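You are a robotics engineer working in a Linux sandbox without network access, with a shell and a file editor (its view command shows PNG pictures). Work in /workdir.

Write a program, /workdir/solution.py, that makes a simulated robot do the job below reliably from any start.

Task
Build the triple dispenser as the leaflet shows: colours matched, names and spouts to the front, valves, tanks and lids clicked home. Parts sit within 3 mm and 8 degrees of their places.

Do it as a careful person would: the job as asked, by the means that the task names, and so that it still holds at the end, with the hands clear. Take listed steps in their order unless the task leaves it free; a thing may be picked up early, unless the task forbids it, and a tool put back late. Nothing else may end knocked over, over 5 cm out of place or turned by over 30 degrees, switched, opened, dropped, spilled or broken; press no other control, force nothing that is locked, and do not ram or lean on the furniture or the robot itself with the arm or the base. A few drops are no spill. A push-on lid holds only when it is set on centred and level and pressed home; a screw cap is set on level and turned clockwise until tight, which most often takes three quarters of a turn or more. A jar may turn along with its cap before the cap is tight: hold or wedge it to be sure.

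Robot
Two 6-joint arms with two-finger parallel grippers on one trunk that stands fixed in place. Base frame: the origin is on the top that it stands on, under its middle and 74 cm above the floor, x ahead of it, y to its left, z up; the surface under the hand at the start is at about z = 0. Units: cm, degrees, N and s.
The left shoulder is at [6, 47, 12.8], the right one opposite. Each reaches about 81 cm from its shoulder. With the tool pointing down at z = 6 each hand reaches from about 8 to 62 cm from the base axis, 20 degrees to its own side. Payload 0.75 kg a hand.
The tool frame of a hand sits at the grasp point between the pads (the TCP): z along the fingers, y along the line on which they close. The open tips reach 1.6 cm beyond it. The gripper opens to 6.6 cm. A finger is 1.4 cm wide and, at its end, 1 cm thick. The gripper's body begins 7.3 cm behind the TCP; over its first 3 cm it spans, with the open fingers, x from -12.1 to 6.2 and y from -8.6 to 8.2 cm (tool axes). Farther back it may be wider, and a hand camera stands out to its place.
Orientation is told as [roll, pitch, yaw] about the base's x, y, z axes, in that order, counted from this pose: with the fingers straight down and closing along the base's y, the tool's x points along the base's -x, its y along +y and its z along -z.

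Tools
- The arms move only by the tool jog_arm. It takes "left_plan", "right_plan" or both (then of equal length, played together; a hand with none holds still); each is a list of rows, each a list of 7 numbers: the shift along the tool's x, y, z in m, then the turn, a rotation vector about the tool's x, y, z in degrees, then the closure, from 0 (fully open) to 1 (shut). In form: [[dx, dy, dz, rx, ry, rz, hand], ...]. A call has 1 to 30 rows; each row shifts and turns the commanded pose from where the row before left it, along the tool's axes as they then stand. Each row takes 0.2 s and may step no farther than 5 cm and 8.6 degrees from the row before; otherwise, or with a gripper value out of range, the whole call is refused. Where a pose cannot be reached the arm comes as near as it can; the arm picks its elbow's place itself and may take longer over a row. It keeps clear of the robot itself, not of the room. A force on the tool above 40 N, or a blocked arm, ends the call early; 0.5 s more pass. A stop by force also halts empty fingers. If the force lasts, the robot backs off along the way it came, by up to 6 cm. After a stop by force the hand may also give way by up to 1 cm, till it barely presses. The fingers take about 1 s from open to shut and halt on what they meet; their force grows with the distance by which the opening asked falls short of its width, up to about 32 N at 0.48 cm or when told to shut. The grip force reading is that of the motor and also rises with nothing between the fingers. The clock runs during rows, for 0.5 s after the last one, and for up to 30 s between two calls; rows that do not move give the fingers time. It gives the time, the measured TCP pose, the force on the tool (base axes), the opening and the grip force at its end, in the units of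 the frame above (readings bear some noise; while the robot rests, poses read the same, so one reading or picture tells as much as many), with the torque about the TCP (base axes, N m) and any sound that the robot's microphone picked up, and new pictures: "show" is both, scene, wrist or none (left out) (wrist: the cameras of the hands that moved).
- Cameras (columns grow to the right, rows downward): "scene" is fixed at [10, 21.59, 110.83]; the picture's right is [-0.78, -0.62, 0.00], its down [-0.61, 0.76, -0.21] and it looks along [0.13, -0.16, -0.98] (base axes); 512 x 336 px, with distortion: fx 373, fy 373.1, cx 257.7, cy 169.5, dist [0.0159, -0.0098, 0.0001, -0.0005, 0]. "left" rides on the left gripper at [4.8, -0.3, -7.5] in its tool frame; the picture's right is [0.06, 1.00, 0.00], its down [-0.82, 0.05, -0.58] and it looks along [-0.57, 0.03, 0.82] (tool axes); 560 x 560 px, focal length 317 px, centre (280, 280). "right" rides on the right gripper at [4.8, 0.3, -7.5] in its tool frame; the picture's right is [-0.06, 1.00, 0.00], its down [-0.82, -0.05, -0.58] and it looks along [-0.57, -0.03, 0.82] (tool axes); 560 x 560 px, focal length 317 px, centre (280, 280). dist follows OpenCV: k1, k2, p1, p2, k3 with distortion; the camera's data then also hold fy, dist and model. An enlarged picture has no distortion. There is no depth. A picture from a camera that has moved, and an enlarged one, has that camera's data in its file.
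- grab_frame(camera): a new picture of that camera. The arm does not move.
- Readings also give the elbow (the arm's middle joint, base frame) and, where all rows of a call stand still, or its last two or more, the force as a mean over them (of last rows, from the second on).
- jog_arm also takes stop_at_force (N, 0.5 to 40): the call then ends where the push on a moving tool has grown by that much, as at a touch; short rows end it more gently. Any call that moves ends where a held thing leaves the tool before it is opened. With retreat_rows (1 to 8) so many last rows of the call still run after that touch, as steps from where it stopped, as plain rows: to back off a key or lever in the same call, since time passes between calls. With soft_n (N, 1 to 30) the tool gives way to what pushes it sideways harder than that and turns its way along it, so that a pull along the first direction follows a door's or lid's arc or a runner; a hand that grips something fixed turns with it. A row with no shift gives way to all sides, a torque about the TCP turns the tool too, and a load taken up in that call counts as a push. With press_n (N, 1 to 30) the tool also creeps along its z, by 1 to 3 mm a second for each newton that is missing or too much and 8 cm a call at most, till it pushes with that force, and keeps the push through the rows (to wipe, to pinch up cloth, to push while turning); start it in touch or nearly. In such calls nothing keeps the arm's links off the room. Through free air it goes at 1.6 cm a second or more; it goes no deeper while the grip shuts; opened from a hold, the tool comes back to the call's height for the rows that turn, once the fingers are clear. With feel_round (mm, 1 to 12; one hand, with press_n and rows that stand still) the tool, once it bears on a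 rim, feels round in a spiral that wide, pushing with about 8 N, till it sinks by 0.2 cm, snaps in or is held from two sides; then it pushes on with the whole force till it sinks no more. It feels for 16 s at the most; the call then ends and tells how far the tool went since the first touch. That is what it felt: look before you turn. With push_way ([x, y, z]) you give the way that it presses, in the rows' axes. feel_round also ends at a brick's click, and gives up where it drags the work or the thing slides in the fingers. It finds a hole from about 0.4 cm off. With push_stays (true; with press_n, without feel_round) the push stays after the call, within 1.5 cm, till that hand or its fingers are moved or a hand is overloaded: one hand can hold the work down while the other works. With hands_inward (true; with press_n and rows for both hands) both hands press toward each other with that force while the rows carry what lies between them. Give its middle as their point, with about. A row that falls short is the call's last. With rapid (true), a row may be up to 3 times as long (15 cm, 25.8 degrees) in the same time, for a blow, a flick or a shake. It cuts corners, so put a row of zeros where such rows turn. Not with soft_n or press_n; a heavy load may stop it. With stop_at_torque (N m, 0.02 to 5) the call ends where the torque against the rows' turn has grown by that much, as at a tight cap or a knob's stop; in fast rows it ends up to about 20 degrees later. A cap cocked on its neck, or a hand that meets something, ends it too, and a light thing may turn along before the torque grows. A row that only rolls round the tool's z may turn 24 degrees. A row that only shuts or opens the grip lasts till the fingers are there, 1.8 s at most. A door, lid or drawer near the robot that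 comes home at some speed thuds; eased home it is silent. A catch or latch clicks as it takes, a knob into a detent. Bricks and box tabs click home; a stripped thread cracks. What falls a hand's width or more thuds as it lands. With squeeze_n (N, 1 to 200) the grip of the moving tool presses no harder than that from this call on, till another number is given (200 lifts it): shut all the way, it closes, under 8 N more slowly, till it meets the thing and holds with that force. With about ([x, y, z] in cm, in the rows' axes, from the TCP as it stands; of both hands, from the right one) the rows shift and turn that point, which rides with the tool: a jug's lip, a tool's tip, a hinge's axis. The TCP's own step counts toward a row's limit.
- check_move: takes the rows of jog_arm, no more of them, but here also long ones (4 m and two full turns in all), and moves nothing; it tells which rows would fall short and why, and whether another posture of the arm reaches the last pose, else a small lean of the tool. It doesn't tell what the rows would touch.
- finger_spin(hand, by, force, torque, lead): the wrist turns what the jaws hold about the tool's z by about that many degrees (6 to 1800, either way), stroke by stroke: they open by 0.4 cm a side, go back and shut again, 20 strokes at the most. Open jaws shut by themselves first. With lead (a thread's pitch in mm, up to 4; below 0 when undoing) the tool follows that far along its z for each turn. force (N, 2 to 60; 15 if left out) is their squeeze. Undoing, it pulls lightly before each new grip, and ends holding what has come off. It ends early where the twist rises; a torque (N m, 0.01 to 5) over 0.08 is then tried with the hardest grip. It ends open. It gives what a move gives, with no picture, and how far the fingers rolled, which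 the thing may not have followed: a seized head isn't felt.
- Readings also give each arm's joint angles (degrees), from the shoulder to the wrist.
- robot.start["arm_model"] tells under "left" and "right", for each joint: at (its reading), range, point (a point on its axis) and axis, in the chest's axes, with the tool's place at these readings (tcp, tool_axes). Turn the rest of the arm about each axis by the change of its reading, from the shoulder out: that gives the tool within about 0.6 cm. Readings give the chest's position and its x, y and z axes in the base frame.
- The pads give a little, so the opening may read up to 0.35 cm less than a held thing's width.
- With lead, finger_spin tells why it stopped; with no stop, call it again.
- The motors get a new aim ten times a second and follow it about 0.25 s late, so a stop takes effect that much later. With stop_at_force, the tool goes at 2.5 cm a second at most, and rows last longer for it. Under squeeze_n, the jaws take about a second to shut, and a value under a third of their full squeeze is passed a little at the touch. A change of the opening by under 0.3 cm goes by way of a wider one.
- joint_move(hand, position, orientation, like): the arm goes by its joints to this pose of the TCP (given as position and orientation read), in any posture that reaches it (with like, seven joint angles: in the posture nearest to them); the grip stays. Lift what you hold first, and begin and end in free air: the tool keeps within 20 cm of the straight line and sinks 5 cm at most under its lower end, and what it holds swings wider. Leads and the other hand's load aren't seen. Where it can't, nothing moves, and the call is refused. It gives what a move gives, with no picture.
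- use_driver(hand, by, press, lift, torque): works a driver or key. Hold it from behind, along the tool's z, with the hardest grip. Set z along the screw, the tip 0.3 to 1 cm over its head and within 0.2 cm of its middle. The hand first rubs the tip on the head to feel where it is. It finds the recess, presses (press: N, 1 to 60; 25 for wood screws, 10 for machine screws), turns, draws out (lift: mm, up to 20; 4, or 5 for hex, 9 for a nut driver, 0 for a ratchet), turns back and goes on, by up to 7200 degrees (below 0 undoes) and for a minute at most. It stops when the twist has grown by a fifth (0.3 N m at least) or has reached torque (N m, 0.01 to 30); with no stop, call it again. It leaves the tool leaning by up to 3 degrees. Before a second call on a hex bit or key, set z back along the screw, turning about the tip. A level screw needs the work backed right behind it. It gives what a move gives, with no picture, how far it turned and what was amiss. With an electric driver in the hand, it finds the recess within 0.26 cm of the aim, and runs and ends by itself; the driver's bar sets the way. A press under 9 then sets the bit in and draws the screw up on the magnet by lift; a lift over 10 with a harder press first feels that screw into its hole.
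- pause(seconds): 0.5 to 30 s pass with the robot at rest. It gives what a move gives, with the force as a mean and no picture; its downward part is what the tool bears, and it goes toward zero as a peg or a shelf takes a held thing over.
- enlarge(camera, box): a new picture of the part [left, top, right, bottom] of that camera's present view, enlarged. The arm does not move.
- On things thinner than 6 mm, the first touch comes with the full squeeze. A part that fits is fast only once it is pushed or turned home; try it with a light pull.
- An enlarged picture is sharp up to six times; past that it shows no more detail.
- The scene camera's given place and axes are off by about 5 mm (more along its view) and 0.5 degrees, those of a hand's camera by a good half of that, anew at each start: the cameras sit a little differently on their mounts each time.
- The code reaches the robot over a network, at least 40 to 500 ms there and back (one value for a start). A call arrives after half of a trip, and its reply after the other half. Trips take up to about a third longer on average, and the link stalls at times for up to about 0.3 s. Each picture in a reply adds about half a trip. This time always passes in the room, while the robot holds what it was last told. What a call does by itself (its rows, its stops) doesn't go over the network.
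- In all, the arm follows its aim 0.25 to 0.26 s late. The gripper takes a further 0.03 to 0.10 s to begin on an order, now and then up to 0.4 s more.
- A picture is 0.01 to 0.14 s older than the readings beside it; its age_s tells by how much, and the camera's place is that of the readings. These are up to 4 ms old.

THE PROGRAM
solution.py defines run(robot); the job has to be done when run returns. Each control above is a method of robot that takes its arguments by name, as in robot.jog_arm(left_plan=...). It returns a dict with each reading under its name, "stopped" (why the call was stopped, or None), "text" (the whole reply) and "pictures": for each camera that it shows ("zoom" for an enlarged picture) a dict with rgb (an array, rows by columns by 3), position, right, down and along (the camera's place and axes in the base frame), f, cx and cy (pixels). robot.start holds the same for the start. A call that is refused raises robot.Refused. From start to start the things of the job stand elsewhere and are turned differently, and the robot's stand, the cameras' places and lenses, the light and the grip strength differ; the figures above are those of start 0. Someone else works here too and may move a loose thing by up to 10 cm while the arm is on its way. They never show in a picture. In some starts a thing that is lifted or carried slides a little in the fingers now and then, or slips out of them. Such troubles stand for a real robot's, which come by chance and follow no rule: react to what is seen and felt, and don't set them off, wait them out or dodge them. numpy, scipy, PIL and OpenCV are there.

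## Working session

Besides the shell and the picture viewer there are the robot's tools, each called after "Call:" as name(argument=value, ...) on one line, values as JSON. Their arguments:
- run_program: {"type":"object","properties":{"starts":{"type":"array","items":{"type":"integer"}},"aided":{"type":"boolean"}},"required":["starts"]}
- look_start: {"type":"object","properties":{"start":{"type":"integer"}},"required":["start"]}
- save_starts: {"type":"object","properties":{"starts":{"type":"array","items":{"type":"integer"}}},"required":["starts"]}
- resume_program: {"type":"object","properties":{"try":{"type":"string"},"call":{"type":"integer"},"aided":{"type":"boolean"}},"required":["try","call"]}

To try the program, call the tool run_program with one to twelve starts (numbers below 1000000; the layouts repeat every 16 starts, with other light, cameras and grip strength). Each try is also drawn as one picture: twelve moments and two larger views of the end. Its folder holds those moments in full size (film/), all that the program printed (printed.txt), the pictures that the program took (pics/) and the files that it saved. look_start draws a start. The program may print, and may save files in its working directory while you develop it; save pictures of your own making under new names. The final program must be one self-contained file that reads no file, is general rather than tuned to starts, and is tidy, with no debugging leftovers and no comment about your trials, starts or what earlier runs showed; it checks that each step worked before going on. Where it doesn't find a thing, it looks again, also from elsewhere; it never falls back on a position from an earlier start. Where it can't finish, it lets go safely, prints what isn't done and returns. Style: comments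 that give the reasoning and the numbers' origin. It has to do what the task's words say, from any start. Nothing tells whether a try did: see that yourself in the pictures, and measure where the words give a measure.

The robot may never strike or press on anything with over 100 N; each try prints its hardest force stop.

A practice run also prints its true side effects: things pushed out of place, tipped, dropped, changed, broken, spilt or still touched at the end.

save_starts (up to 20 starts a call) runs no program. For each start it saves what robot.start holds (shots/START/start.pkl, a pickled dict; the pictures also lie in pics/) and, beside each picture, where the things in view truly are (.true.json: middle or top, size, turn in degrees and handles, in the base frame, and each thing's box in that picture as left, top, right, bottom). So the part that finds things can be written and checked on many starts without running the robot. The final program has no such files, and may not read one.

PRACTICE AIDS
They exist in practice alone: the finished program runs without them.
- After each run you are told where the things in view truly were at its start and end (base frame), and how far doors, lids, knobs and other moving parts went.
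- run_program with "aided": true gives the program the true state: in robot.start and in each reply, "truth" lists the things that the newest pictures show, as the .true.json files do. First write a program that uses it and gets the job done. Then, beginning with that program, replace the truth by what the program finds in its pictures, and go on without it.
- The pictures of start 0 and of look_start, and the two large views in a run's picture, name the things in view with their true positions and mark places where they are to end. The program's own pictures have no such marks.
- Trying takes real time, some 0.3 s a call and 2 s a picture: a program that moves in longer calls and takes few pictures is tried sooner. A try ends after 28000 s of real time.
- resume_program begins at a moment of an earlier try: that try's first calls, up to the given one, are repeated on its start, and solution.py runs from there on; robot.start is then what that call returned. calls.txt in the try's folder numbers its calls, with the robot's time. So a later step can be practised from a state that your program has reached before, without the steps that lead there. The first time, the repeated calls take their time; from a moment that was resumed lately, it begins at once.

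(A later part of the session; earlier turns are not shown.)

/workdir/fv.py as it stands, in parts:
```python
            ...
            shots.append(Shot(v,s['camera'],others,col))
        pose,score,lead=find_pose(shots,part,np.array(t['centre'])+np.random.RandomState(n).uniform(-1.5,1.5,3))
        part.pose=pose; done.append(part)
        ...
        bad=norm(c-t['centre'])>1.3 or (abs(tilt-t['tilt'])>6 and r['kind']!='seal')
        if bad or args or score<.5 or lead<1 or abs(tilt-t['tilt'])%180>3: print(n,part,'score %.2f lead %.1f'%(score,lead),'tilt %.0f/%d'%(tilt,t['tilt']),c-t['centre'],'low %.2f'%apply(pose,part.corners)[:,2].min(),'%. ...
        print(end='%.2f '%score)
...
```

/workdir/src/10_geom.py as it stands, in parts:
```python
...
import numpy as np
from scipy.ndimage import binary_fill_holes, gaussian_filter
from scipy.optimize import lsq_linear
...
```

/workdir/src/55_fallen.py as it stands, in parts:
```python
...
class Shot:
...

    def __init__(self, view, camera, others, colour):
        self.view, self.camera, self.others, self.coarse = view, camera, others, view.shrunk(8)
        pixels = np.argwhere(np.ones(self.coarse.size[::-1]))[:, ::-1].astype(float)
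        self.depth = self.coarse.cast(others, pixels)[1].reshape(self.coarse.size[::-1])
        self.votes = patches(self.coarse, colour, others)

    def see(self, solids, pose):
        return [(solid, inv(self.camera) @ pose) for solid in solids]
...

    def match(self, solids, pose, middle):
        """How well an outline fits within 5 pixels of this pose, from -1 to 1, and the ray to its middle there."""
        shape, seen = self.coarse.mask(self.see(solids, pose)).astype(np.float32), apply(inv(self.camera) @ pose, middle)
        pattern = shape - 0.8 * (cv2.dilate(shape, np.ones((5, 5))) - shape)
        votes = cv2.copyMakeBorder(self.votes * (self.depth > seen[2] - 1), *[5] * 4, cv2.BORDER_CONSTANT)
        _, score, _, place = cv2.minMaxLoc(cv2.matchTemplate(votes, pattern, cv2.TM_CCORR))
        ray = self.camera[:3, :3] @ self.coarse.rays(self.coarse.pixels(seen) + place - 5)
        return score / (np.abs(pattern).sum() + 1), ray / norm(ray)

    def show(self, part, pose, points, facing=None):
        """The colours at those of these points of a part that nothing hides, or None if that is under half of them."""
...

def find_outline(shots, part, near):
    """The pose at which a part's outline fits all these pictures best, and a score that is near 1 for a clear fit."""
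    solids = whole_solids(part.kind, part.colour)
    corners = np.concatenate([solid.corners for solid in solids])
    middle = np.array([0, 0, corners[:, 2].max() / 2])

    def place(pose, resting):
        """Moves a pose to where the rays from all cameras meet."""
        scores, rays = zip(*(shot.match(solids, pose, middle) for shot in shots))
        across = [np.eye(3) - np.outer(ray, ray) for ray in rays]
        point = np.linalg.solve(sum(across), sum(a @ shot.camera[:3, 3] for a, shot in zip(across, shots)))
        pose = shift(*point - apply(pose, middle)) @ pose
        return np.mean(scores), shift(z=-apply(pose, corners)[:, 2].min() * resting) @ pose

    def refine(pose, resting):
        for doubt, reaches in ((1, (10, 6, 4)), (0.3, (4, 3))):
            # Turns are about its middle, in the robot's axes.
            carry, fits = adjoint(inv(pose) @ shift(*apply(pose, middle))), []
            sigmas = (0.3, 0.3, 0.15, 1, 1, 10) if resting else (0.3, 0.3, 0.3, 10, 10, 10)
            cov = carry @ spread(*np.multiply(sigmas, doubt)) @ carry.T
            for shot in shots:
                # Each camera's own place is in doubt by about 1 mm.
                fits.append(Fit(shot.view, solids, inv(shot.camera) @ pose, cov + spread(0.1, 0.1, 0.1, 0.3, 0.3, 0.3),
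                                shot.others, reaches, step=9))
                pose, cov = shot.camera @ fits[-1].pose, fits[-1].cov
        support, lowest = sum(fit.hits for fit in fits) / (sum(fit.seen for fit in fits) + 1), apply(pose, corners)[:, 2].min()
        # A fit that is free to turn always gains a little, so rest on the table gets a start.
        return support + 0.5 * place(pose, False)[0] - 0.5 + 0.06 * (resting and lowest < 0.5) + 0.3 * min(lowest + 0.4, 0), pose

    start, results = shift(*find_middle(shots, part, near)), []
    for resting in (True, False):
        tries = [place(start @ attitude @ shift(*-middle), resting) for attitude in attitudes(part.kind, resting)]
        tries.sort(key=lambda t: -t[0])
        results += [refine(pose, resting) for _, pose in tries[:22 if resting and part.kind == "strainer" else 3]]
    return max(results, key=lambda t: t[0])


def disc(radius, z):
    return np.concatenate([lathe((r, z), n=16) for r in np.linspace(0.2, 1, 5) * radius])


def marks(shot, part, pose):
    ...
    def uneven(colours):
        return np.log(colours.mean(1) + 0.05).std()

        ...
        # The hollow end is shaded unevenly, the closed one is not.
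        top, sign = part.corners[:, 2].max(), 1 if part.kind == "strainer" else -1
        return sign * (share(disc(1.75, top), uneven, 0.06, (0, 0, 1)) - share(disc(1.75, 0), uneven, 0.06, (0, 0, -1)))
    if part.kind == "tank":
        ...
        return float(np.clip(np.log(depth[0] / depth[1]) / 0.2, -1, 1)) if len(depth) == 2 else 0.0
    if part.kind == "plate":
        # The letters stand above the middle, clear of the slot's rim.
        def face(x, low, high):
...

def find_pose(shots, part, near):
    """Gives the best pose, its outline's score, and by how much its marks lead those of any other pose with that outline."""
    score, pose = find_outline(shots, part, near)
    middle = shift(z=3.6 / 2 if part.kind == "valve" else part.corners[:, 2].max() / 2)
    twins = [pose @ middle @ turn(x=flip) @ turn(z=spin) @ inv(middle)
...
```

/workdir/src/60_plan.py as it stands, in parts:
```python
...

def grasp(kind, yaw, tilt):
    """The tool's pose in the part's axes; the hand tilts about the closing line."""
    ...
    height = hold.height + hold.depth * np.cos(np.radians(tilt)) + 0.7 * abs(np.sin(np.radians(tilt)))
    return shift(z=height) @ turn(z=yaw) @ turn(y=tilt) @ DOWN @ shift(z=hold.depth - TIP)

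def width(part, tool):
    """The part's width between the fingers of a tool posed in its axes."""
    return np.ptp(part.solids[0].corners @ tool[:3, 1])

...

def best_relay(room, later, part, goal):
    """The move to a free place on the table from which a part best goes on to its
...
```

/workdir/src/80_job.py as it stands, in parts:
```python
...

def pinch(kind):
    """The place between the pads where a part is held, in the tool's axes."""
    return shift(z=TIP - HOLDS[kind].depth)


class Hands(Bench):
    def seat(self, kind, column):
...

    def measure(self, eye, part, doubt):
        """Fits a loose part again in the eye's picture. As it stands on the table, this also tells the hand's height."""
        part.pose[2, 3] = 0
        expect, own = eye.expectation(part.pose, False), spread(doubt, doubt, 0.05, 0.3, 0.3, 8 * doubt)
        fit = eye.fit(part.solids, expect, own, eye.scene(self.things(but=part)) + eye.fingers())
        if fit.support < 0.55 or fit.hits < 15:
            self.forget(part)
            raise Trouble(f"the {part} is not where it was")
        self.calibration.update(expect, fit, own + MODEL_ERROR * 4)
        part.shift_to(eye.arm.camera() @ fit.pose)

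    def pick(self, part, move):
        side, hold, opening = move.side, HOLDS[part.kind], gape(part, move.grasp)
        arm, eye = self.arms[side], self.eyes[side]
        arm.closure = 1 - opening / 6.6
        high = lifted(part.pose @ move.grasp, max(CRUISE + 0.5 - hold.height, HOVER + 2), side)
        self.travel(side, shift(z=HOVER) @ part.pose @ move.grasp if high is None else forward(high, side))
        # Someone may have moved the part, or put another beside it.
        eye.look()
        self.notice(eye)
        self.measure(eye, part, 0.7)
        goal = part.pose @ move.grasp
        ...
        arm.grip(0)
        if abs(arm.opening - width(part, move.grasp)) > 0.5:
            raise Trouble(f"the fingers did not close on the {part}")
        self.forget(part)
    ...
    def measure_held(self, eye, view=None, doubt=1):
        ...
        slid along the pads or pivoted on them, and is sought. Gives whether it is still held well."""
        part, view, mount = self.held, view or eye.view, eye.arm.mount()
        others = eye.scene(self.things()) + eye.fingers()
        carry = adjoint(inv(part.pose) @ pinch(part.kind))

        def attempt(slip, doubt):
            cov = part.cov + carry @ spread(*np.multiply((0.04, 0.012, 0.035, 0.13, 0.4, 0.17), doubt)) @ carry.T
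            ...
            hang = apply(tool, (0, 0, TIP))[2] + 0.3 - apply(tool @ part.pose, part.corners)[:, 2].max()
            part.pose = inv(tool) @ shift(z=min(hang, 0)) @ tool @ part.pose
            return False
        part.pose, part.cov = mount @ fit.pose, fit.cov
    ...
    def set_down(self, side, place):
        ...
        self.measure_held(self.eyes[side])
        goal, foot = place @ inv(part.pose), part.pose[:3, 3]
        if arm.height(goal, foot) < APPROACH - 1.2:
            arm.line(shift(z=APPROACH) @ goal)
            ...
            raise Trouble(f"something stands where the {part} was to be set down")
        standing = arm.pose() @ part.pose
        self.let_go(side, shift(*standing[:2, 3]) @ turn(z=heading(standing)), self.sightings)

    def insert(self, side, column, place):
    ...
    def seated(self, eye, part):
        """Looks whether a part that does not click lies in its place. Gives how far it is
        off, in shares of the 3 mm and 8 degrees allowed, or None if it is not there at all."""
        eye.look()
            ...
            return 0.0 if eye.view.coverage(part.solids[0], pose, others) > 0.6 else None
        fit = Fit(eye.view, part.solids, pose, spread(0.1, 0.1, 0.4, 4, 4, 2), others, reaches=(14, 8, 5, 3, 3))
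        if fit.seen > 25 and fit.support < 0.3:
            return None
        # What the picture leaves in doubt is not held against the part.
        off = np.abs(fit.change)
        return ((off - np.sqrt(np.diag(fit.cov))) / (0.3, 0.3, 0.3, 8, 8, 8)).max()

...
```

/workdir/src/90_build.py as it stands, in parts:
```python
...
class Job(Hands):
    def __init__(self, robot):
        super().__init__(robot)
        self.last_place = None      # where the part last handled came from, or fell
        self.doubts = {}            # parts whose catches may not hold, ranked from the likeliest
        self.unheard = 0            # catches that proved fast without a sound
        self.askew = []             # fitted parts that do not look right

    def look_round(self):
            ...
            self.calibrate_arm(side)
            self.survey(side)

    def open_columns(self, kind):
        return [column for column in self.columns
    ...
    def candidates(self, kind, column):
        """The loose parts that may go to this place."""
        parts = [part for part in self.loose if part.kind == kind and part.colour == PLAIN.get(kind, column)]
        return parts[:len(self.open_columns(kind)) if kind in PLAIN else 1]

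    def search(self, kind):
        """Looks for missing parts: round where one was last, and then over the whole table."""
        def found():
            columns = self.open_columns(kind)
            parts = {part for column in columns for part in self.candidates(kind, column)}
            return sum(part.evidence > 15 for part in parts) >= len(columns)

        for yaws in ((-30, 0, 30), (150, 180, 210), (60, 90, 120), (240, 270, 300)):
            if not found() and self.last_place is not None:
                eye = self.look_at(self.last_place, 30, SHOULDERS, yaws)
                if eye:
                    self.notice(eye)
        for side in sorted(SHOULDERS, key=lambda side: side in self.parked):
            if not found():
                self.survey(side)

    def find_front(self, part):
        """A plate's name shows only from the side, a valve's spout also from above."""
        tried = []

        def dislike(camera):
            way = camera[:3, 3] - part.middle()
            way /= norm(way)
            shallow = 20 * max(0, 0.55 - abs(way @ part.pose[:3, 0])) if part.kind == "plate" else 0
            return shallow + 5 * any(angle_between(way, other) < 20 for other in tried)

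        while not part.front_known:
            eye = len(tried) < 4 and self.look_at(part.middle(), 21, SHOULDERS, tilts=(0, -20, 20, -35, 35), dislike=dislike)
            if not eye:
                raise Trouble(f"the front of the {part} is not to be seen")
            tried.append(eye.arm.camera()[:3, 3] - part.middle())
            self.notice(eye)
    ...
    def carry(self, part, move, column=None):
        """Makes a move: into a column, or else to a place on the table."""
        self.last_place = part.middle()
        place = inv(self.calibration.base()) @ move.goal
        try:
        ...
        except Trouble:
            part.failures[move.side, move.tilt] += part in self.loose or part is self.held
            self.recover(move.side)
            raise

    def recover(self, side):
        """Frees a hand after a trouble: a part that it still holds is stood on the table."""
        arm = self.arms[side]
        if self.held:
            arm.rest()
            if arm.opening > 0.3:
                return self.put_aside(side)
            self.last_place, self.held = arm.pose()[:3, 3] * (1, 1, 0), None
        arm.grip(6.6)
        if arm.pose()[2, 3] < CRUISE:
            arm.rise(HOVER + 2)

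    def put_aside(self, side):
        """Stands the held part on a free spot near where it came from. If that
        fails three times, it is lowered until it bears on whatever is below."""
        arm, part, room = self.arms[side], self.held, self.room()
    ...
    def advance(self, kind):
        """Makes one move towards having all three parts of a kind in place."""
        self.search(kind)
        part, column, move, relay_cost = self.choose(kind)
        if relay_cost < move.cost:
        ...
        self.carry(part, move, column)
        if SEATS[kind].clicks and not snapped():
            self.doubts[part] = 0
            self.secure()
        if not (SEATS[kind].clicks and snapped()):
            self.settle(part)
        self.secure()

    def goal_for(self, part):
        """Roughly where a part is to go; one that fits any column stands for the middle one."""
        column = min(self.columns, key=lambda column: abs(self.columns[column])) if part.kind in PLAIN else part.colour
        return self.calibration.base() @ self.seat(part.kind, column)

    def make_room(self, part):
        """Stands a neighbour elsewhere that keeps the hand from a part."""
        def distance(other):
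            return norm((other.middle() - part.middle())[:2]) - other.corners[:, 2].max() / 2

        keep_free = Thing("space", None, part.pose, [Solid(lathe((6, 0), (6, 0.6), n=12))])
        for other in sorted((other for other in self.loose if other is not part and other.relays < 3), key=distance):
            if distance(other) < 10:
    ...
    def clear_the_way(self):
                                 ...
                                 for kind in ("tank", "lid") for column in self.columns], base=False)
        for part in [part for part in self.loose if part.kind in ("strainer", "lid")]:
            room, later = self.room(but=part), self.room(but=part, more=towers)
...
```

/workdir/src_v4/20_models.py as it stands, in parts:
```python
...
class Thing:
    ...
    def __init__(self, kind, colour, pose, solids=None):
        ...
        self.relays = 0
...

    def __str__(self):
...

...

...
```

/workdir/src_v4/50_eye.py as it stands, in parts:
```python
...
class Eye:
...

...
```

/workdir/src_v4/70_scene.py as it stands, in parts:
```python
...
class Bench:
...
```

View /workdir/v/m.png

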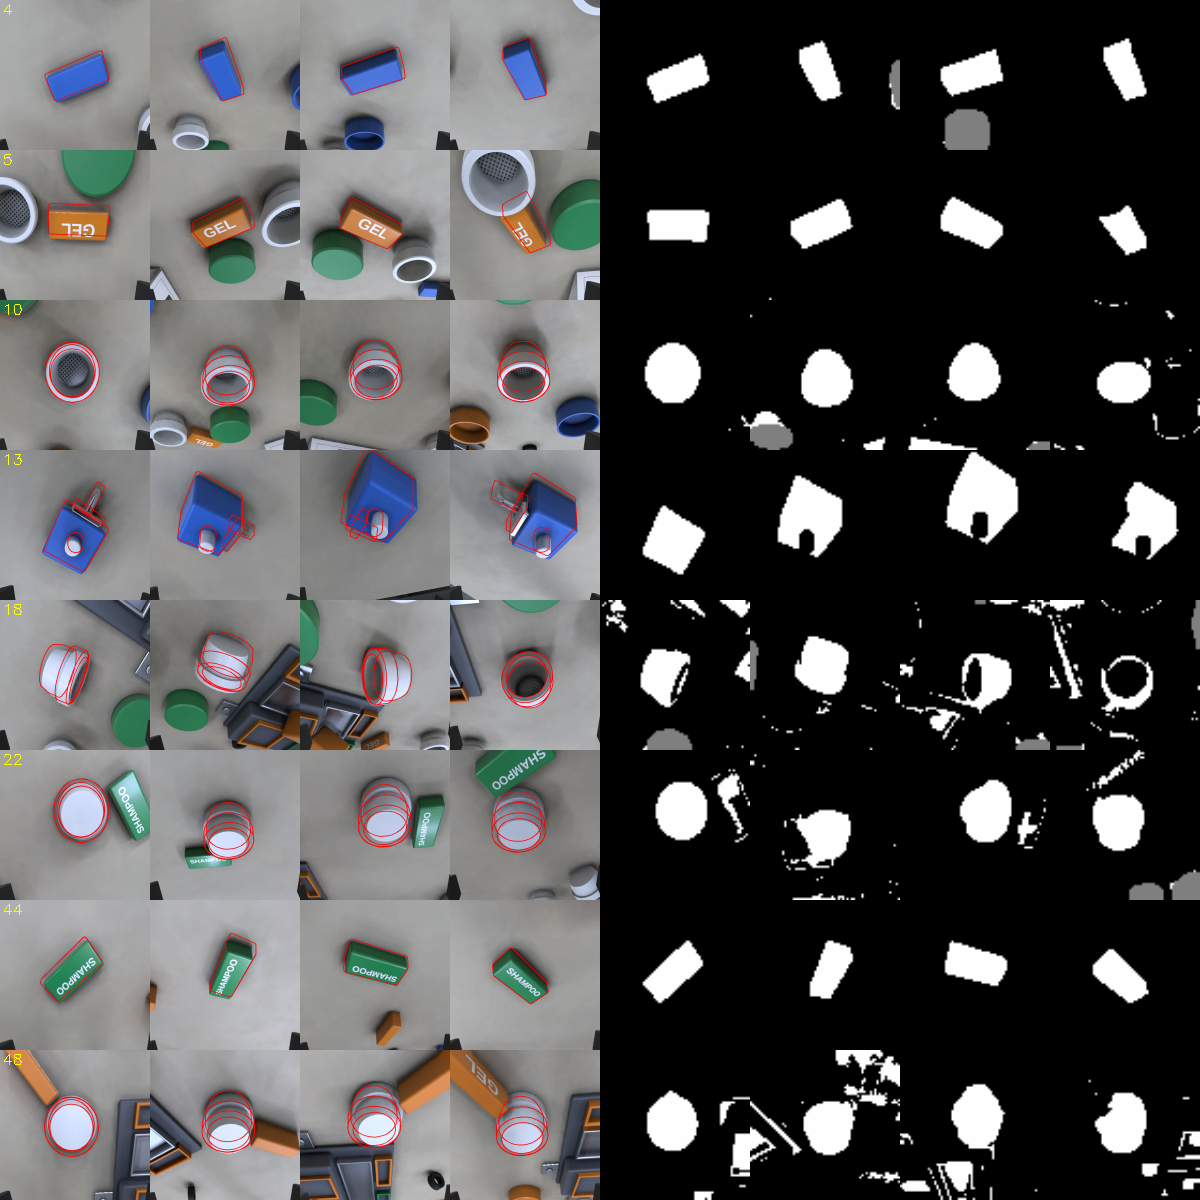

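```bash
cd /workdir && cat > e.py <<'E'
from ed import *
F='src/55_fallen.py'
between(F,'    def __init__(self, view, camera, others, colour):','    def see(','''    def __init__(self, view, camera, others, colour):
        self.view, self.camera, self.coarse = view, camera, view.shrunk(8)
        which, depth = self.coarse.cast(others, np.argwhere(np.ones(self.coarse.size[::-1]))[:, ::-1].astype(float))
        self.others, self.depth = [others[k] for k in set(which) - {-1}], depth.reshape(self.coarse.size[::-1])
        self.votes = patches(self.coarse, colour, others)

''')
between(F,'    def match(self','    def show(','''    def match(self, solids, pose, middle):
        """Slides an outline by up to 5 pixels to where it fits best. Gives how well, from -1 to 1, and the pose there."""
        shape, seen = self.coarse.mask(self.see(solids, pose)).astype(np.float32), apply(inv(self.camera) @ pose, middle)
        pattern = shape - 0.8 * (cv2.dilate(shape, np.ones((5, 5))) - shape)
        votes = cv2.copyMakeBorder(self.votes * (self.depth > seen[2] - 1), *[5] * 4, cv2.BORDER_CONSTANT)
        _, score, _, place = cv2.minMaxLoc(cv2.matchTemplate(votes, pattern, cv2.TM_CCORR))
        return score / (np.abs(pattern).sum() + 1), shift(*self.camera[:3, :2] @ np.subtract(place, 5) * seen[2] / self.coarse.f) @ pose

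''')
between(F,'def find_outline','def disc','''def find_outline(shots, part, near):
    """Gives a score (near 1 for a clear fit), the pose at which a part's outline fits all the pictures best, and
    its pose in each of them. These differ a little, as each camera's own place is in doubt by about 2 mm."""
    solids = whole_solids(part.kind, part.colour)
    corners = np.concatenate([solid.corners for solid in solids])
    middle = np.array([0, 0, corners[:, 2].max() / 2])

    def merge(poses):
        """The last of these poses, moved to where the rays from the cameras through all of them meet."""
        rays = [apply(pose, middle) - shot.camera[:3, 3] for shot, pose in zip(shots, poses)]
        across = [np.eye(3) - np.outer(ray, ray) / (ray @ ray) for ray in rays]
        point = np.linalg.solve(sum(across), sum(a @ shot.camera[:3, 3] for a, shot in zip(across, shots)))
        return shift(*point - apply(poses[-1], middle)) @ poses[-1]

    def slide(pose):
        scores, poses = zip(*(shot.match(solids, pose, middle) for shot in shots))
        return np.mean(scores), list(poses)

    def refine(poses, resting):
        pose, fits = merge(poses), []
        for doubt, reaches in ((1, (12, 7, 4)), (0.3, (4, 3))):
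            # Turns are about its middle, in the robot's axes. Only they are handed on from picture to picture.
            carry = adjoint(inv(pose) @ shift(*apply(pose, middle)))
            cov = spread(0, 0, 0, *np.multiply((1, 1, 10) if resting else (10, 10, 10), doubt))
            for k, shot in enumerate(shots):
                start = shift(*apply(poses[k], middle) - apply(pose, middle)) @ pose
                cov = block_diag(spread(0.25, 0.25, 0.25), cov[3:, 3:] + spread(0.3, 0.3, 0.3))
                fits.append(Fit(shot.view, solids, inv(shot.camera) @ start, carry @ cov @ carry.T, shot.others, reaches, step=9))
                pose = poses[k] = shot.camera @ fits[-1].pose
                cov = np.linalg.solve(carry, np.linalg.solve(carry, fits[-1].cov).T)
        pose = merge(poses)
        support, lowest = sum(fit.hits for fit in fits) / (sum(fit.seen for fit in fits) + 1), apply(pose, corners)[:, 2].min()
        # A fit that is free to turn always gains a little, so rest on the table gets a start.
        return (support + slide(pose)[0]) / 2 + 0.05 * (resting and lowest < 0.5) + 0.3 * min(lowest + 0.4, 0), pose, poses

    start, results = shift(*find_middle(shots, part, near)), []
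    for resting in (True, False):
        tries = sorted((slide(start @ attitude @ shift(*-middle)) for attitude in attitudes(part.kind, resting)), key=lambda t: -t[0])
        results += [refine(poses, resting) for _, poses in tries[:22 if resting and part.kind == "strainer" else 4]]
    return max(results, key=lambda t: t[0])


''')
sub(F,'''        return np.log(colours.mean(1) + 0.05).std()''','''        return np.ptp(np.percentile(np.log(colours.mean(1) + 0.05), (10, 90))) / 2.5''')
sub(F,'''share(disc(1.75, top), uneven, 0.06, (0, 0, 1)) - share(disc(1.75, 0), uneven, 0.06, (0, 0, -1))''','''share(disc(radius, top), uneven, 0.05, (0, 0, 1)) - share(disc(radius, 0), uneven, 0.05, (0, 0, -1))''')
sub(F,'''top, sign = part.corners[:, 2].max(), 1 if part.kind == "strainer" else -1''','''top, radius, sign = (3.0, 1.4, 1) if part.kind == "strainer" else (2.4, 2.1, -1)''')
between(F,'    score, pose = find_outline',None,'''    score, pose, poses = find_outline(shots, part, near)
    middle = shift(z=3.6 / 2 if part.kind == "valve" else part.corners[:, 2].max() / 2)
    twins = [middle @ turn(x=flip) @ turn(z=spin) @ inv(middle)
             for flip in (0, 180) for spin in range(0, 360, {"plate": 180, "valve": 90}.get(part.kind, 360))]
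    # Nothing reaches into the table; other things being equal, it is upright.
    scores = np.array([sum(marks(shot, part, seen @ twin) for shot, seen in zip(shots, poses)) + 0.01 * (pose @ twin)[2, 2]
                       - 9 * (apply(pose @ twin, part.corners)[:, 2].min() < -1) for twin in twins])
    return pose @ twins[scores.argmax()], score, scores.max() - np.sort(scores)[-2]
''')
sub('src/10_geom.py','from scipy.ndimage','from scipy.linalg import block_diag\nfrom scipy.ndimage')
sub('fv.py',"score<.5 or lead<1","score<.6 or (lead<1 and r['kind']!='seal')")
E
python3 e.py; python3 build.py dev/full.py; python3 fv.py
```

```text
0.99 0.79 0.98 4 blue plate score 0.94 lead 0.0 tilt 89/90 [ 0.37 -0.07  0.38] low 0.36 4.2s 
0.94 0.94 6 seal score 0.96 lead 0.0 tilt 1/180 [0.16 0.10 0.35] low 0.38 2.0s 
0.96 0.91 8 blue tank score 0.60 lead 0.2 tilt 90/90 [-0.69  0.40  0.66] low 0.66 2.6s 
0.60 0.79 0.85 0.73 0.97 0.86 0.86 0.94 0.78 0.92 0.69 0.79 0.95 21 blue plate score 0.74 lead 0.0 tilt 83/98 [-0.28 -0.44  0.40] low 1.23 5.9s BAD
0.74 0.68 23 orange lid score 0.97 lead 4.2 tilt 1/0 [-1.02 -0.77  0.43] low 0.41 2.4s BAD
0.97 0.97 0.90 0.89 0.70 0.96 0.94 0.98 0.70 0.97 0.83 0.85 0.90 0.84 0.88 0.92 0.98 0.90 0.89 0.84 0.98 0.95 0.85 46 blue plate score 0.95 lead 0.0 tilt 90/90 [-0.52 -0.28  0.25] low 0.25 5.3s 
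0.95 47 seal score 0.67 lead 0.0 tilt 18/15 [ 0.02 -0.08  0.26] low 3.03 3.4s 
0.67 0.80 0.76 0.87 
```

```bash
cd /workdir; python3 fv.py 7 8 14 11
```

```text
7 green tank score 0.91 lead 8.0 tilt 90/90 [0.24 0.16 0.36] low 0.36 2.5s 
0.91 8 blue tank score 0.60 lead 0.2 tilt 90/90 [-0.69  0.40  0.66] low 0.66 3.3s 
0.60 11 orange valve score 0.73 lead 1.1 tilt 144/145 [-0.42 -0.28  0.40] low 1.24 5.5s 
0.73 14 orange tank score 0.86 lead 8.0 tilt 90/90 [ 0.03 -0.70  0.40] low 0.39 3.9s 
0.86 
```

View /workdir/v/m.png

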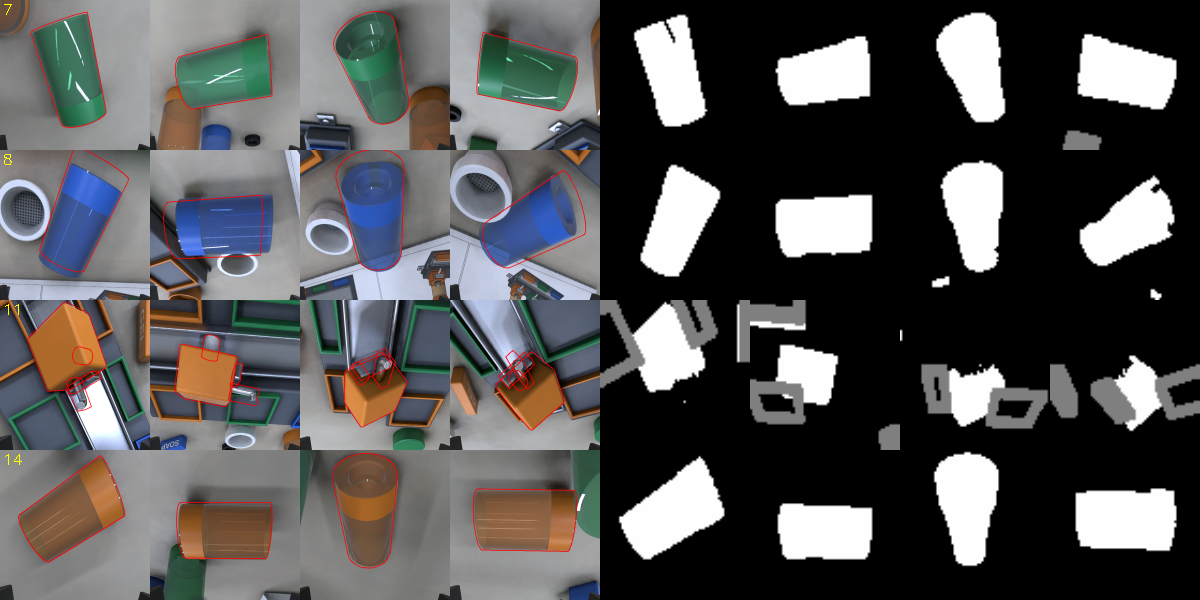

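```bash
cd /workdir && grep -h "seated" runs/04[13]*/detail.txt | awk '{print $4}' | sort -g | tail -8 | tr '\n' ' '; cat > e.py <<'E'
from ed import *
F='src/55_fallen.py'
sub(F,'results += [refine(poses, resting) for','results += [refine(slide(merge(poses))[1], resting) for')
sub(F,'''        # A fit that is free to turn always gains a little, so rest on the table gets a start.
        return (support + slide(pose)[0]) / 2 + 0.05 * (resting and lowest < 0.5) + 0.3 * min(lowest + 0.4, 0), pose, poses''',
'''        # A fit that is free to turn always gains a little, so rest on the table gets a start.
        resting = resting and lowest < 0.6
        return (support + slide(pose)[0]) / 2 + 0.05 * resting + 0.3 * min(lowest + 0.4, 0), resting, pose, poses''')
sub(F,'''    """Gives a score (near 1 for a clear fit), the pose at which a part's outline fits all the pictures best, and
    its pose in each of them. These differ a little, as each camera's own place is in doubt by about 2 mm."""''',
'''    """Fits a part's outline to all the pictures. Gives a score (near 1 for a clear fit), whether it rests on the table,
    its pose, and its pose in each picture. These differ, as each camera's own place is in doubt by about 2 mm."""''')
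between(F,'def find_pose','    middle = shift(z=3.6','''def find_pose(shots, part, near):
    """Gives a score, whether the part rests on the table, its pose, and by how much its marks lead those of any other pose."""
    score, resting, pose, poses = find_outline(shots, part, near)
''')
sub(F,'return pose @ twins[scores.argmax()], score, scores','return score, resting, pose @ twins[scores.argmax()], scores')
sub('fv.py','pose,score,lead=','score,_,pose,lead=')

sub('src/20_models.py','''        self.relays = 0
''','''        self.relays = 0
        self.suspect = False                      # it may have fallen over, and has to be examined
        self.fallen = False                       # it does not stand upright on the table
        self.resting = True                       # it lies on nothing but the table
''')
sub('src/20_models.py','''    def shift_to(self''','''    def lowest(self, pose):
        return apply(pose, self.corners)[:, 2].min()

    def shift_to(self''')
sub('src/20_models.py','''        """Takes on a better pose, upright and with its front the way that it was known."""
        step = {"plate": 180, "valve": 90}.get(self.kind)
        change = (heading(pose) - heading(self.pose) + step / 2) % step - step / 2 if step else 0
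        self.pose = shift(*pose[:3, 3]) @ turn(z=heading(self.pose) + change)''','''        """Takes on a better pose. Unless it has fallen, it stays upright and with its front the way that it was known."""
        step = {"plate": 180, "valve": 90}.get(self.kind)
        change = (heading(pose) - heading(self.pose) + step / 2) % step - step / 2 if step else 0
        self.pose = pose if self.fallen else shift(*pose[:3, 3]) @ turn(z=heading(self.pose) + change)''')
sub(F,'''- 9 * (apply(pose @ twin, part.corners)[:, 2].min() < -1)''','''- 9 * (part.lowest(pose @ twin) < -1)''')

sub('src/50_eye.py','''    def identify(self''','''    def strays(self, part, known):
        """Where patches lie that have about a part's colour and size and are none of the `known` things, the likeliest first."""
        view, camera, others, found = self.view, self.arm.camera(), self.scene(known) + self.fingers(0.5), []
        shows = patches(view, part.colour, others) > 0
        shows = cv2.morphologyEx(shows.astype(np.uint8), cv2.MORPH_OPEN, np.ones((3, 3), np.uint8))
        _, _, sizes, middles = cv2.connectedComponentsWithStats(shows)
        size = np.ptp(whole_solids(part.kind, part.colour)[0].corners, axis=0)
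        for area, middle, depth in zip(sizes[1:, cv2.CC_STAT_AREA], middles[1:], view.cast(others, middles[1:])[1]):
            ray = camera[:3, :3] @ view.rays(middle)
            depth = min(depth, camera[2, 3] / max(-ray[2], 0.01)) - size.min() / 2
            share, point = area * (depth / view.f) ** 2 / (size.prod() / size.min()), camera[:3, 3] + depth * ray
            if 0.25 < share < 3 and depth > 12 and (np.abs(point[:2] - (36, 0)) < (36, 75)).all():
                found.append((abs(np.log(share)), point))
        return [point for _, point in sorted(found, key=lambda stray: stray[0])]

    def identify(self''')

P='src/60_plan.py'
sub(P,'''def grasp(kind, yaw, tilt):''','''def pinch(kind):
    """The place between the pads where a part is held, in the tool's axes."""
    return shift(z=TIP - HOLDS[kind].depth)


def grasp(kind, yaw, tilt):''')
sub(P,'@ DOWN @ shift(z=hold.depth - TIP)','@ DOWN @ inv(pinch(kind))')
between('src/80_job.py','def pinch(kind):','class Hands','')
sub(P,'''    return np.ptp(part.solids[0].corners @ tool[:3, 1])''','''    solids = part.solids[:3:2] if part.kind == "valve" else part.solids[:1]     # a valve's push bar counts too
    return np.ptp(np.concatenate([solid.corners for solid in solids]) @ tool[:3, 1])''')
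between(P,'def best_relay(',None,'''def free_places(room, sides):
    """Places on the table, the handiest for these arms first."""
    def bother(place):
        """A rough guess: arms work best 28 to 50 cm from their shoulders, and with room round the part."""
        reaches = [norm(place - SHOULDERS[side][:2]) for side in sides]
        gap = room.distance(np.array([[*place, 0.5], [*place, 5]]), 4.0)
        return sum(max(0, reach - 50, 56 - 2 * reach) / 4 for reach in reaches) + 0.6 * (Room.FAR - gap) + 99 * (gap < 0.8)

    places = []
    for place in sorted(map(np.array, itertools.product(np.arange(13, 49, 1.5), np.arange(-45, 45, 1.5))), key=bother):
        if len(places) < 15 and all(norm(place - other) > 3.5 for other in places) and bother(place) < 50:
            places.append(place)
    return places


def best_relay(room, later, part, goal):
    """The move to a free place on the table from which a part best goes on to its
    goal, with the cost of both moves. `later` is the room as it will be by then."""
    first, second = best_move(room, part, part.pose, part.pose).side, best_move(later, part, goal, goal).side
    best = NO_MOVE
    for count, place in enumerate(free_places(later, (first, second)) if first and second else ()):
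        if count >= 5 and best.side:
            break
        x, y = place - SHOULDERS[second][:2]
        for yaw in range(0, 360, 90 if part.kind in GRASP_YAWS else 360):
            pose = shift(*place) @ turn(z=np.degrees(np.arctan2(y, x)) + yaw)
            onward = best_move(later, part, pose, goal, [second]).cost + RELAY
            move = best_move(room, part, part.pose, pose, [first]) if onward < best.cost else NO_MOVE
            if move.cost + onward < best.cost:
                best = move._replace(cost=move.cost + onward)
    return best


# How far from its foot a fallen part is pinched: near its middle, a strainer on its flange, a valve level with its push bar.
WAISTS = {"plate": 1.2, "valve": 2.65, "seal": 0.45, "tank": 4.0, "strainer": 2.35, "lid": 1.2}


def fallen_grasps(room, part):
    """The ways to take a fallen part, closing along a nearly level line across its axis: (cost, side, tilt, grasp)."""
    up, planes = part.pose[2, :3], whole_solids(part.kind, part.colour)[0].planes
    juts = Room([Thing("juts", None, np.eye(4), part.solids[1::2])], None) if part.kind == "valve" else None
    bearings = range(0, 360, 90) if part.kind in GRASP_YAWS else np.degrees(np.arctan2(up[1], up[0])) + np.arange(0, 360, 30)
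    lines = [line for line in (turn(z=bearing)[:3, 0] for bearing in bearings) if abs(line @ up) < 0.45]
    for line, side, tilt in itertools.product(lines, SHOULDERS, range(-56, 57, 8)):
        down = (line * (line @ up) - up) / np.sqrt(1 - (line @ up) ** 2)
        for lift in (0, 0.3, 0.6, 0.9, 1.2, 1.5):
            point = (0, 0, WAISTS[part.kind]) + lift * up
            tool = frame(point, np.c_[np.cross(line, down), line, down]) @ turn(y=tilt) @ inv(pinch(part.kind))
            fingers = apply(tool, hand_points(round(width(part, tool), 1)))
            # The pads must be on the part, and on a round one at its widest.
            if (planes @ (*point, 1)).max() > 0.15 or (part.kind not in GRASP_YAWS and norm(point[:2]) > 0.5):
                break
            if apply(part.pose, fingers)[:, 2].min() > part.lowest(part.pose) + 0.12 and not (juts and juts.distance(fingers) < 0.2):
                cost = station_cost(room, side, part.pose @ tool, gape(part, tool)) + 1.5 * part.failures[side, tilt]
                if cost < np.inf:
                    yield cost + abs(tilt) / 30 + 4 * abs(line @ up) + turn_cost(part.pose @ tool, side), side, tilt, tool
                    break


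def resting_poses(part, tool):
    """The poses in which a hand that holds a part so can let it go on the table, turned about the
    closing line, each with a cost: 8 for each quarter turn that it then lacks to being upright."""
    line = tool[:3, 1]
    upright = frame(rotation=np.array([np.cross(line, (0, 0, 1)), line, (0, 0, 1)]))
    leans = {0: 0, 90: 90, -90: 90, 180: 180}
    if part.kind == "seal":
        leans = {0: 0, 180: 0}
    if part.kind == "valve":
        # Upside down it leans on its stub. It cannot lie on its spout, so from there it goes round by its back.
        back = -1 if line[1] < -0.5 else 1
        leans = {0: 0, 90 * back: 90, 142 * back: 142} | ({-90: 90, -142: 142} if abs(line[1]) < 0.5 else {-145 * back: 215})
    for lean, lack in leans.items():
        # Up to 16 degrees short of that, it drops the rest of the way by itself.
        for short in (0, 8, -8, 16, -16):
            pose = turn(y=lean + short) @ upright
            lowest = min(part.lowest(pose), apply(pose @ tool, hand_points(6.6))[:, 2].min() - 0.1)
            if lowest > part.lowest(pose) - 0.6:
                middle = apply(pose, (0, 0, WAISTS[part.kind]))
                yield lack / 11 + abs(short) / 8 + (middle[2] - lowest) / 2, shift(*-middle[:2], -lowest) @ pose


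def best_tumble(room, part):
    """The move that gets a fallen part nearest to standing. A hand that leans one way to take it and the other
    way to set it down turns it by up to a quarter. With no room for that, it is brought to where there is."""
    plans = [(taking + lack, side, tilt, tool, pose)
             for taking, side, tilt, tool in fallen_grasps(room, part) for lack, pose in resting_poses(part, tool)]
    places, best = {side: free_places(room, (side, side)) for side in SHOULDERS}, NO_MOVE
    for cost, side, tilt, tool, pose in sorted(plans, key=lambda plan: plan[0]):
        if cost + 0.5 > best.cost:
            break
        cost += room.guard(side, part.pose @ tool)
        options = [turn(z=yaw) @ pose @ tool for yaw in range(0, 360, 30)]
        for place in [place for place in places[side] if norm(place - part.middle()[:2]) > 3][:4]:
            setting, option = best_station(room, side, shift(*place), options, gape(part, tool), best.cost - cost)
            if cost + setting < best.cost:
                best = Move(cost + setting, side, tilt, tool, shift(*place) @ option @ inv(tool))
    return best
''')

S='src/70_scene.py'
sub(S,'''        self.parked = set()
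''','''        self.upset = False      # whether anything has fallen; from then on, a new sighting is suspect
        self.parked = set()
''')
sub(S,'''        """Looks over one side of the table in overlapping strips."""''','''        """Looks over one side of the table in overlapping strips, and yields the eye after each."""''')
sub(S,'''                eye.look()
                self.notice(eye)
''','''                eye.look()
                yield eye
''')
sub(S,'''        for seen in eye.spot(self.fixed()):
            part = next((part for part in self.sightings
                         if str(part) == str(seen) and norm(part.middle() - seen.middle()) < 2), None)
            if part is None:
                self.sightings.append(seen)
                part = seen
''','''        for seen in eye.spot(self.fixed() + [part for part in self.loose if part.fallen]):
            part = next((part for part in self.sightings
                         if str(part) == str(seen) and norm(part.middle() - seen.middle()) < 2 and not part.fallen), None)
            if part is None:
                self.sightings.append(seen)
                part, seen.suspect = seen, self.upset
''')
sub(S,'if not part.front_known and seen.evidence > 15:','if not (part.front_known or part.suspect) and seen.evidence > 15:')
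sub(S,'''    def believe(self):''','''    def examine(self, part, near):
        """Finds out from four to six sides whether a part is near a point, and how it lies."""
        def dislike(camera):
            way = camera[:3, 3] - near
            hidden = room.distance(near + np.outer(np.linspace(0.25, 1, 8), way)) < 1
            slant = angle_between(way, -part.pose[:3, 0]) / 10 if len(shots) > 3 else 0 if shots else angle_between(way, (0, 0, 1)) / 15
            return slant + 5 * hidden + sum(max(0, 55 - angle_between(way, shot.camera[:3, 3] - near)) / 10 for shot in shots)

        # Suspect sightings hereabouts are likely this very part, seen amiss.
        self.sightings = [other for other in self.sightings
                          if other is not part and not (other.suspect and norm((other.middle() - near)[:2]) < 4)]
        self.believe()
        room, shots, score, lead = self.room(), [], 1.0, 0.0
        known = self.fixed() + [other for other in self.loose if not other.suspect]
        while len(shots) < 4 or (len(shots) < 6 and score > 0.55 and lead < 1 and part.kind != "seal"):
            eye = self.look_at(near, 22, SHOULDERS, tilts=(0, -20, 20, -35, 35), dislike=dislike)
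            if not eye:
                return False
            self.calibrate(eye, 150)
            shots.append(Shot(eye.zoom(near, 7), eye.arm.camera(), eye.scene(known) + eye.fingers(0.3), part.colour))
            if len(shots) > 3:
                score, part.resting, part.pose, lead = find_pose(shots, part, near)
        if score > 0.55:
            part.suspect, part.fallen, part.evidence = False, not (part.resting and part.pose[2, 2] > 0.98), 500
            part.front_known = lead > 1 or part.kind not in GRASP_YAWS
            part.shift_to(part.pose)
            self.sightings.append(part)
            self.believe()
        return score > 0.55

    def believe(self):''')

J='src/80_job.py'
between(J,'    def measure(self, eye, part, doubt):','    def pick(','''    def measure(self, eye, part, doubt):
        """Fits a loose part again in the eye's picture. If it rests on the table, this also tells the hand's height."""
        if part.resting:
            part.pose[2, 3] -= part.lowest(part.pose)
        carry = adjoint(inv(part.pose) @ shift(*part.middle()))
        height, lean = (0.05, 0.3 + part.fallen) if part.resting else (0.3, 8 * doubt)
        expect, own = eye.expectation(part.pose, False), carry @ spread(doubt, doubt, height, lean, lean, 8 * doubt) @ carry.T
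        solids = whole_solids(part.kind, part.colour) if part.fallen else part.solids
        fit = eye.fit(solids, expect, own, eye.scene(self.things(but=part)) + eye.fingers())
        if fit.support < (0.45 if part.fallen else 0.55) or fit.hits < 15:
            self.forget(part)
            raise Trouble(f"the {part} is not where it was")
        self.calibration.update(expect, fit, own + MODEL_ERROR * 4)
        part.shift_to(eye.arm.camera() @ fit.pose)

''')
sub(J,'''        if abs(arm.opening - width(part, move.grasp)) > 0.5:
''','''        if abs(arm.opening - width(part, move.grasp)) > 0.5 + 0.3 * part.fallen:
            part.suspect = part.fallen
''')
sub(J,'''        part, view, mount = self.held, view or eye.view, eye.arm.mount()
''','''        part, view, mount = self.held, view or eye.view, eye.arm.mount()
        if part.fallen:
            # It is only set down again, by touch.
            return eye.arm.opening > 0.3
''')
sub(J,'''            part.pose = inv(tool) @ shift(z=min(hang, 0)) @ tool @ part.pose
''','''            part.pose, part.suspect = inv(tool) @ shift(z=min(hang, 0)) @ tool @ part.pose, True
''')
sub(J,'''        goal, foot = place @ inv(part.pose), part.pose[:3, 3]
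''','''        goal, foot = place @ inv(part.pose), part.middle() if part.fallen else part.pose[:3, 3]
''')
sub(J,'''        standing = arm.pose() @ part.pose
        self.let_go(side, shift(*standing[:2, 3]) @ turn(z=heading(standing)), self.sightings)
''','''        pose, part.suspect = arm.pose() @ part.pose, part.suspect or part.fallen
        self.let_go(side, pose if part.fallen else shift(*pose[:2, 3]) @ turn(z=heading(pose)), self.sightings)
''')
between(J,'        if part.kind == "plate":\n            # Its outline merges','        fit = Fit(eye.view, part.solids, pose, spread(0.1','')
sub(J,'''        if fit.seen > 25 and fit.support < 0.3:
            return None''','''        if fit.seen > 25 and fit.support < 0.3:
            return None
        if part.kind == "plate" and eye.view.coverage(part.solids[0], pose, others) < 0.6:
            # The rim alone has much the same outline, but an empty slot is dark.
            return None''')
sub(J,'''off, in shares of the 3 mm and 8 degrees allowed, or None''','''off, in shares of 3 mm and 5 degrees, or None''')
sub(J,'/ (0.3, 0.3, 0.3, 8, 8, 8)).max()','/ (0.3, 0.3, 0.3, 5, 5, 5)).max()')

B='src/90_build.py'
sub(B,'''        self.last_place = None      # where the part last handled came from, or fell
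''','''        self.last_kind = STEPS[0]   # of the part last handled
        self.last_place = None      # where it came from, or fell
''')
sub(B,'''        self.askew = []             # fitted parts that do not look right
''','''        self.refits = collections.Counter()     # of each (kind, column)
        self.askew = []             # fitted parts that still do not look right after that
''')
sub(B,'''            self.survey(side)

    def open_columns''','''            for eye in self.survey(side):
                self.notice(eye)

    def open_columns''')
sub(B,'part.colour == PLAIN.get(kind, column)]','part.colour == PLAIN.get(kind, column) and not part.suspect]')
between(B,'    def search(self, kind):','    def find_front','''    def search(self, kind):
        """Looks for missing parts: round where one was last, and then over the whole table. Where
        none is seen to stand, or something has fallen, each patch of its colour is examined."""
        def missing():
            columns = self.open_columns(kind)
            sure = {part for column in columns for part in self.candidates(kind, column) if part.evidence > 15}
            colours = [PLAIN.get(kind, column) for column in columns]
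            return {colour for colour in colours if colours.count(colour) > sum(part.colour == colour for part in sure)}

        def views():
            for yaws in ((-30, 0, 30), (150, 180, 210), (60, 90, 120), (240, 270, 300)) * (self.last_place is not None):
                yield self.look_at(self.last_place, 30, SHOULDERS, yaws)
            for side in sorted(SHOULDERS, key=lambda side: side in self.parked):
                yield from self.survey(side)

        def follow_up(strays):
            for part, point in [(part, part.middle()) for part in self.loose if part.suspect and part.kind == kind] + strays:
                if part.colour in missing() and all(norm(point - other) > 3 for other in examined):
                    examined.append(point)
                    self.examine(part, point)

        examined, eyes = [], views()
        follow_up([])
        while missing() and (eye := next(eyes, False)) is not False:
            if eye:
                self.notice(eye)
                known = self.fixed() + [part for part in self.loose if not part.suspect]
                sought = [Thing(kind, colour, np.eye(4)) for colour in missing()]
                follow_up([(Thing(kind, part.colour, np.eye(4)), point) for part in sought for point in eye.strays(part, known)[:2]])

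''')
sub(B,'''        self.last_place = part.middle()
        place = inv''','''        self.last_kind, self.last_place = part.kind, part.middle()
        place = inv''')
sub(B,'''            part.failures[move.side, move.tilt] += part in self.loose or part is self.held
            self.recover(move.side)
            raise
''','''            part.failures[move.side, move.tilt] += part in self.loose or part is self.held
            dropped = self.recover(move.side)
            seat = column and self.seat(part.kind, column) @ turn(z=heading(place))
            if not (dropped and column and norm((self.last_place - apply(self.calibration.base(), seat[:3, 3]))[:2]) < 1.5):
                raise
            # It fell right over its place, and may well have dropped in; that is looked at next.
            part.pose, part.column = seat, column
            self.fitted.append(part)
'''.replace('''seat = column and self.seat(part.kind, column) @ turn(z=heading(place))
            if not (dropped and column and norm((self.last_place - apply(self.calibration.base(), seat[:3, 3]))[:2]) < 1.5):''','''if not (dropped and column and norm((self.last_place - move.goal[:3, 3])[:2]) < 1.5):''').replace('= seat, column','= self.seat(part.kind, column), column'))
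between(B,'    def recover(self, side):','    def put_aside','''    def recover(self, side):
        """Frees a hand after a trouble: a part that it still holds is stood on the table. Gives whether one was dropped."""
        arm, part = self.arms[side], self.held
        if part:
            arm.rest()
            if arm.opening > 0.3:
                self.put_aside(side)
                return False
            self.last_place, self.held, self.upset = apply(arm.pose(), part.middle()) * (1, 1, 0), None, True
        arm.grip(6.6 if not part else gape(part, inv(part.pose)))
        if arm.pose()[2, 3] < CRUISE:
            arm.rise(HOVER + 2)
        return bool(part)

''')
sub(B,'''        self.search(kind)
        part, column, move, relay_cost''','''        for wanted in dict.fromkeys((self.last_kind, kind)):
            self.search(wanted)
        for part in self.loose:
            if part.fallen and not part.suspect:
                return self.stand_up(part)
        part, column, move, relay_cost''')
between(B,'        if SEATS[kind].clicks and not snapped():','    def goal_for','''        if not (SEATS[kind].clicks and snapped()):
            self.settle(part)
        if SEATS[kind].clicks and not snapped():
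            self.doubts[part] = 0
        self.secure()

    def stand_up(self, part):
        """Makes one move towards having a fallen part stand on the table again."""
        move = best_tumble(self.room(but=part), part) if part.relays < 8 else NO_MOVE
        if not move.side:
            return self.make_room(part)
        self.carry(part, move)

''')
sub(B,'if other is not part and other.relays < 3)','if other is not part and other.relays < 3 and other.standing())')
sub(B,'if part.kind in ("strainer", "lid")]','if part.kind in ("strainer", "lid") and part.standing()]')
sub('src/20_models.py','''    def lowest(self''','''    def standing(self):
        return not (self.fallen or self.suspect)

    def lowest(self''')
E
python3 e.py; grep -n "def settle" -A22 src/90_build.py | head -5
```

```text
0.15849230722660407 0.16050520164909685 0.16783037186076144 0.19762482391055808 0.20570176157800363 0.22103143752044085 0.2424574911502787 0.4004613373089618 211:    def settle(self, part):
212-        """Checks a part that has not clicked, if need be from a second place, and taps it if it has not dropped home."""
213-        eye = self.eyes[min(SHOULDERS, key=lambda side: side in self.parked)]
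214-        place = apply(self.calibration.base(), part.pose[:3, 3])
215-        off = self.seated(eye, part)
```

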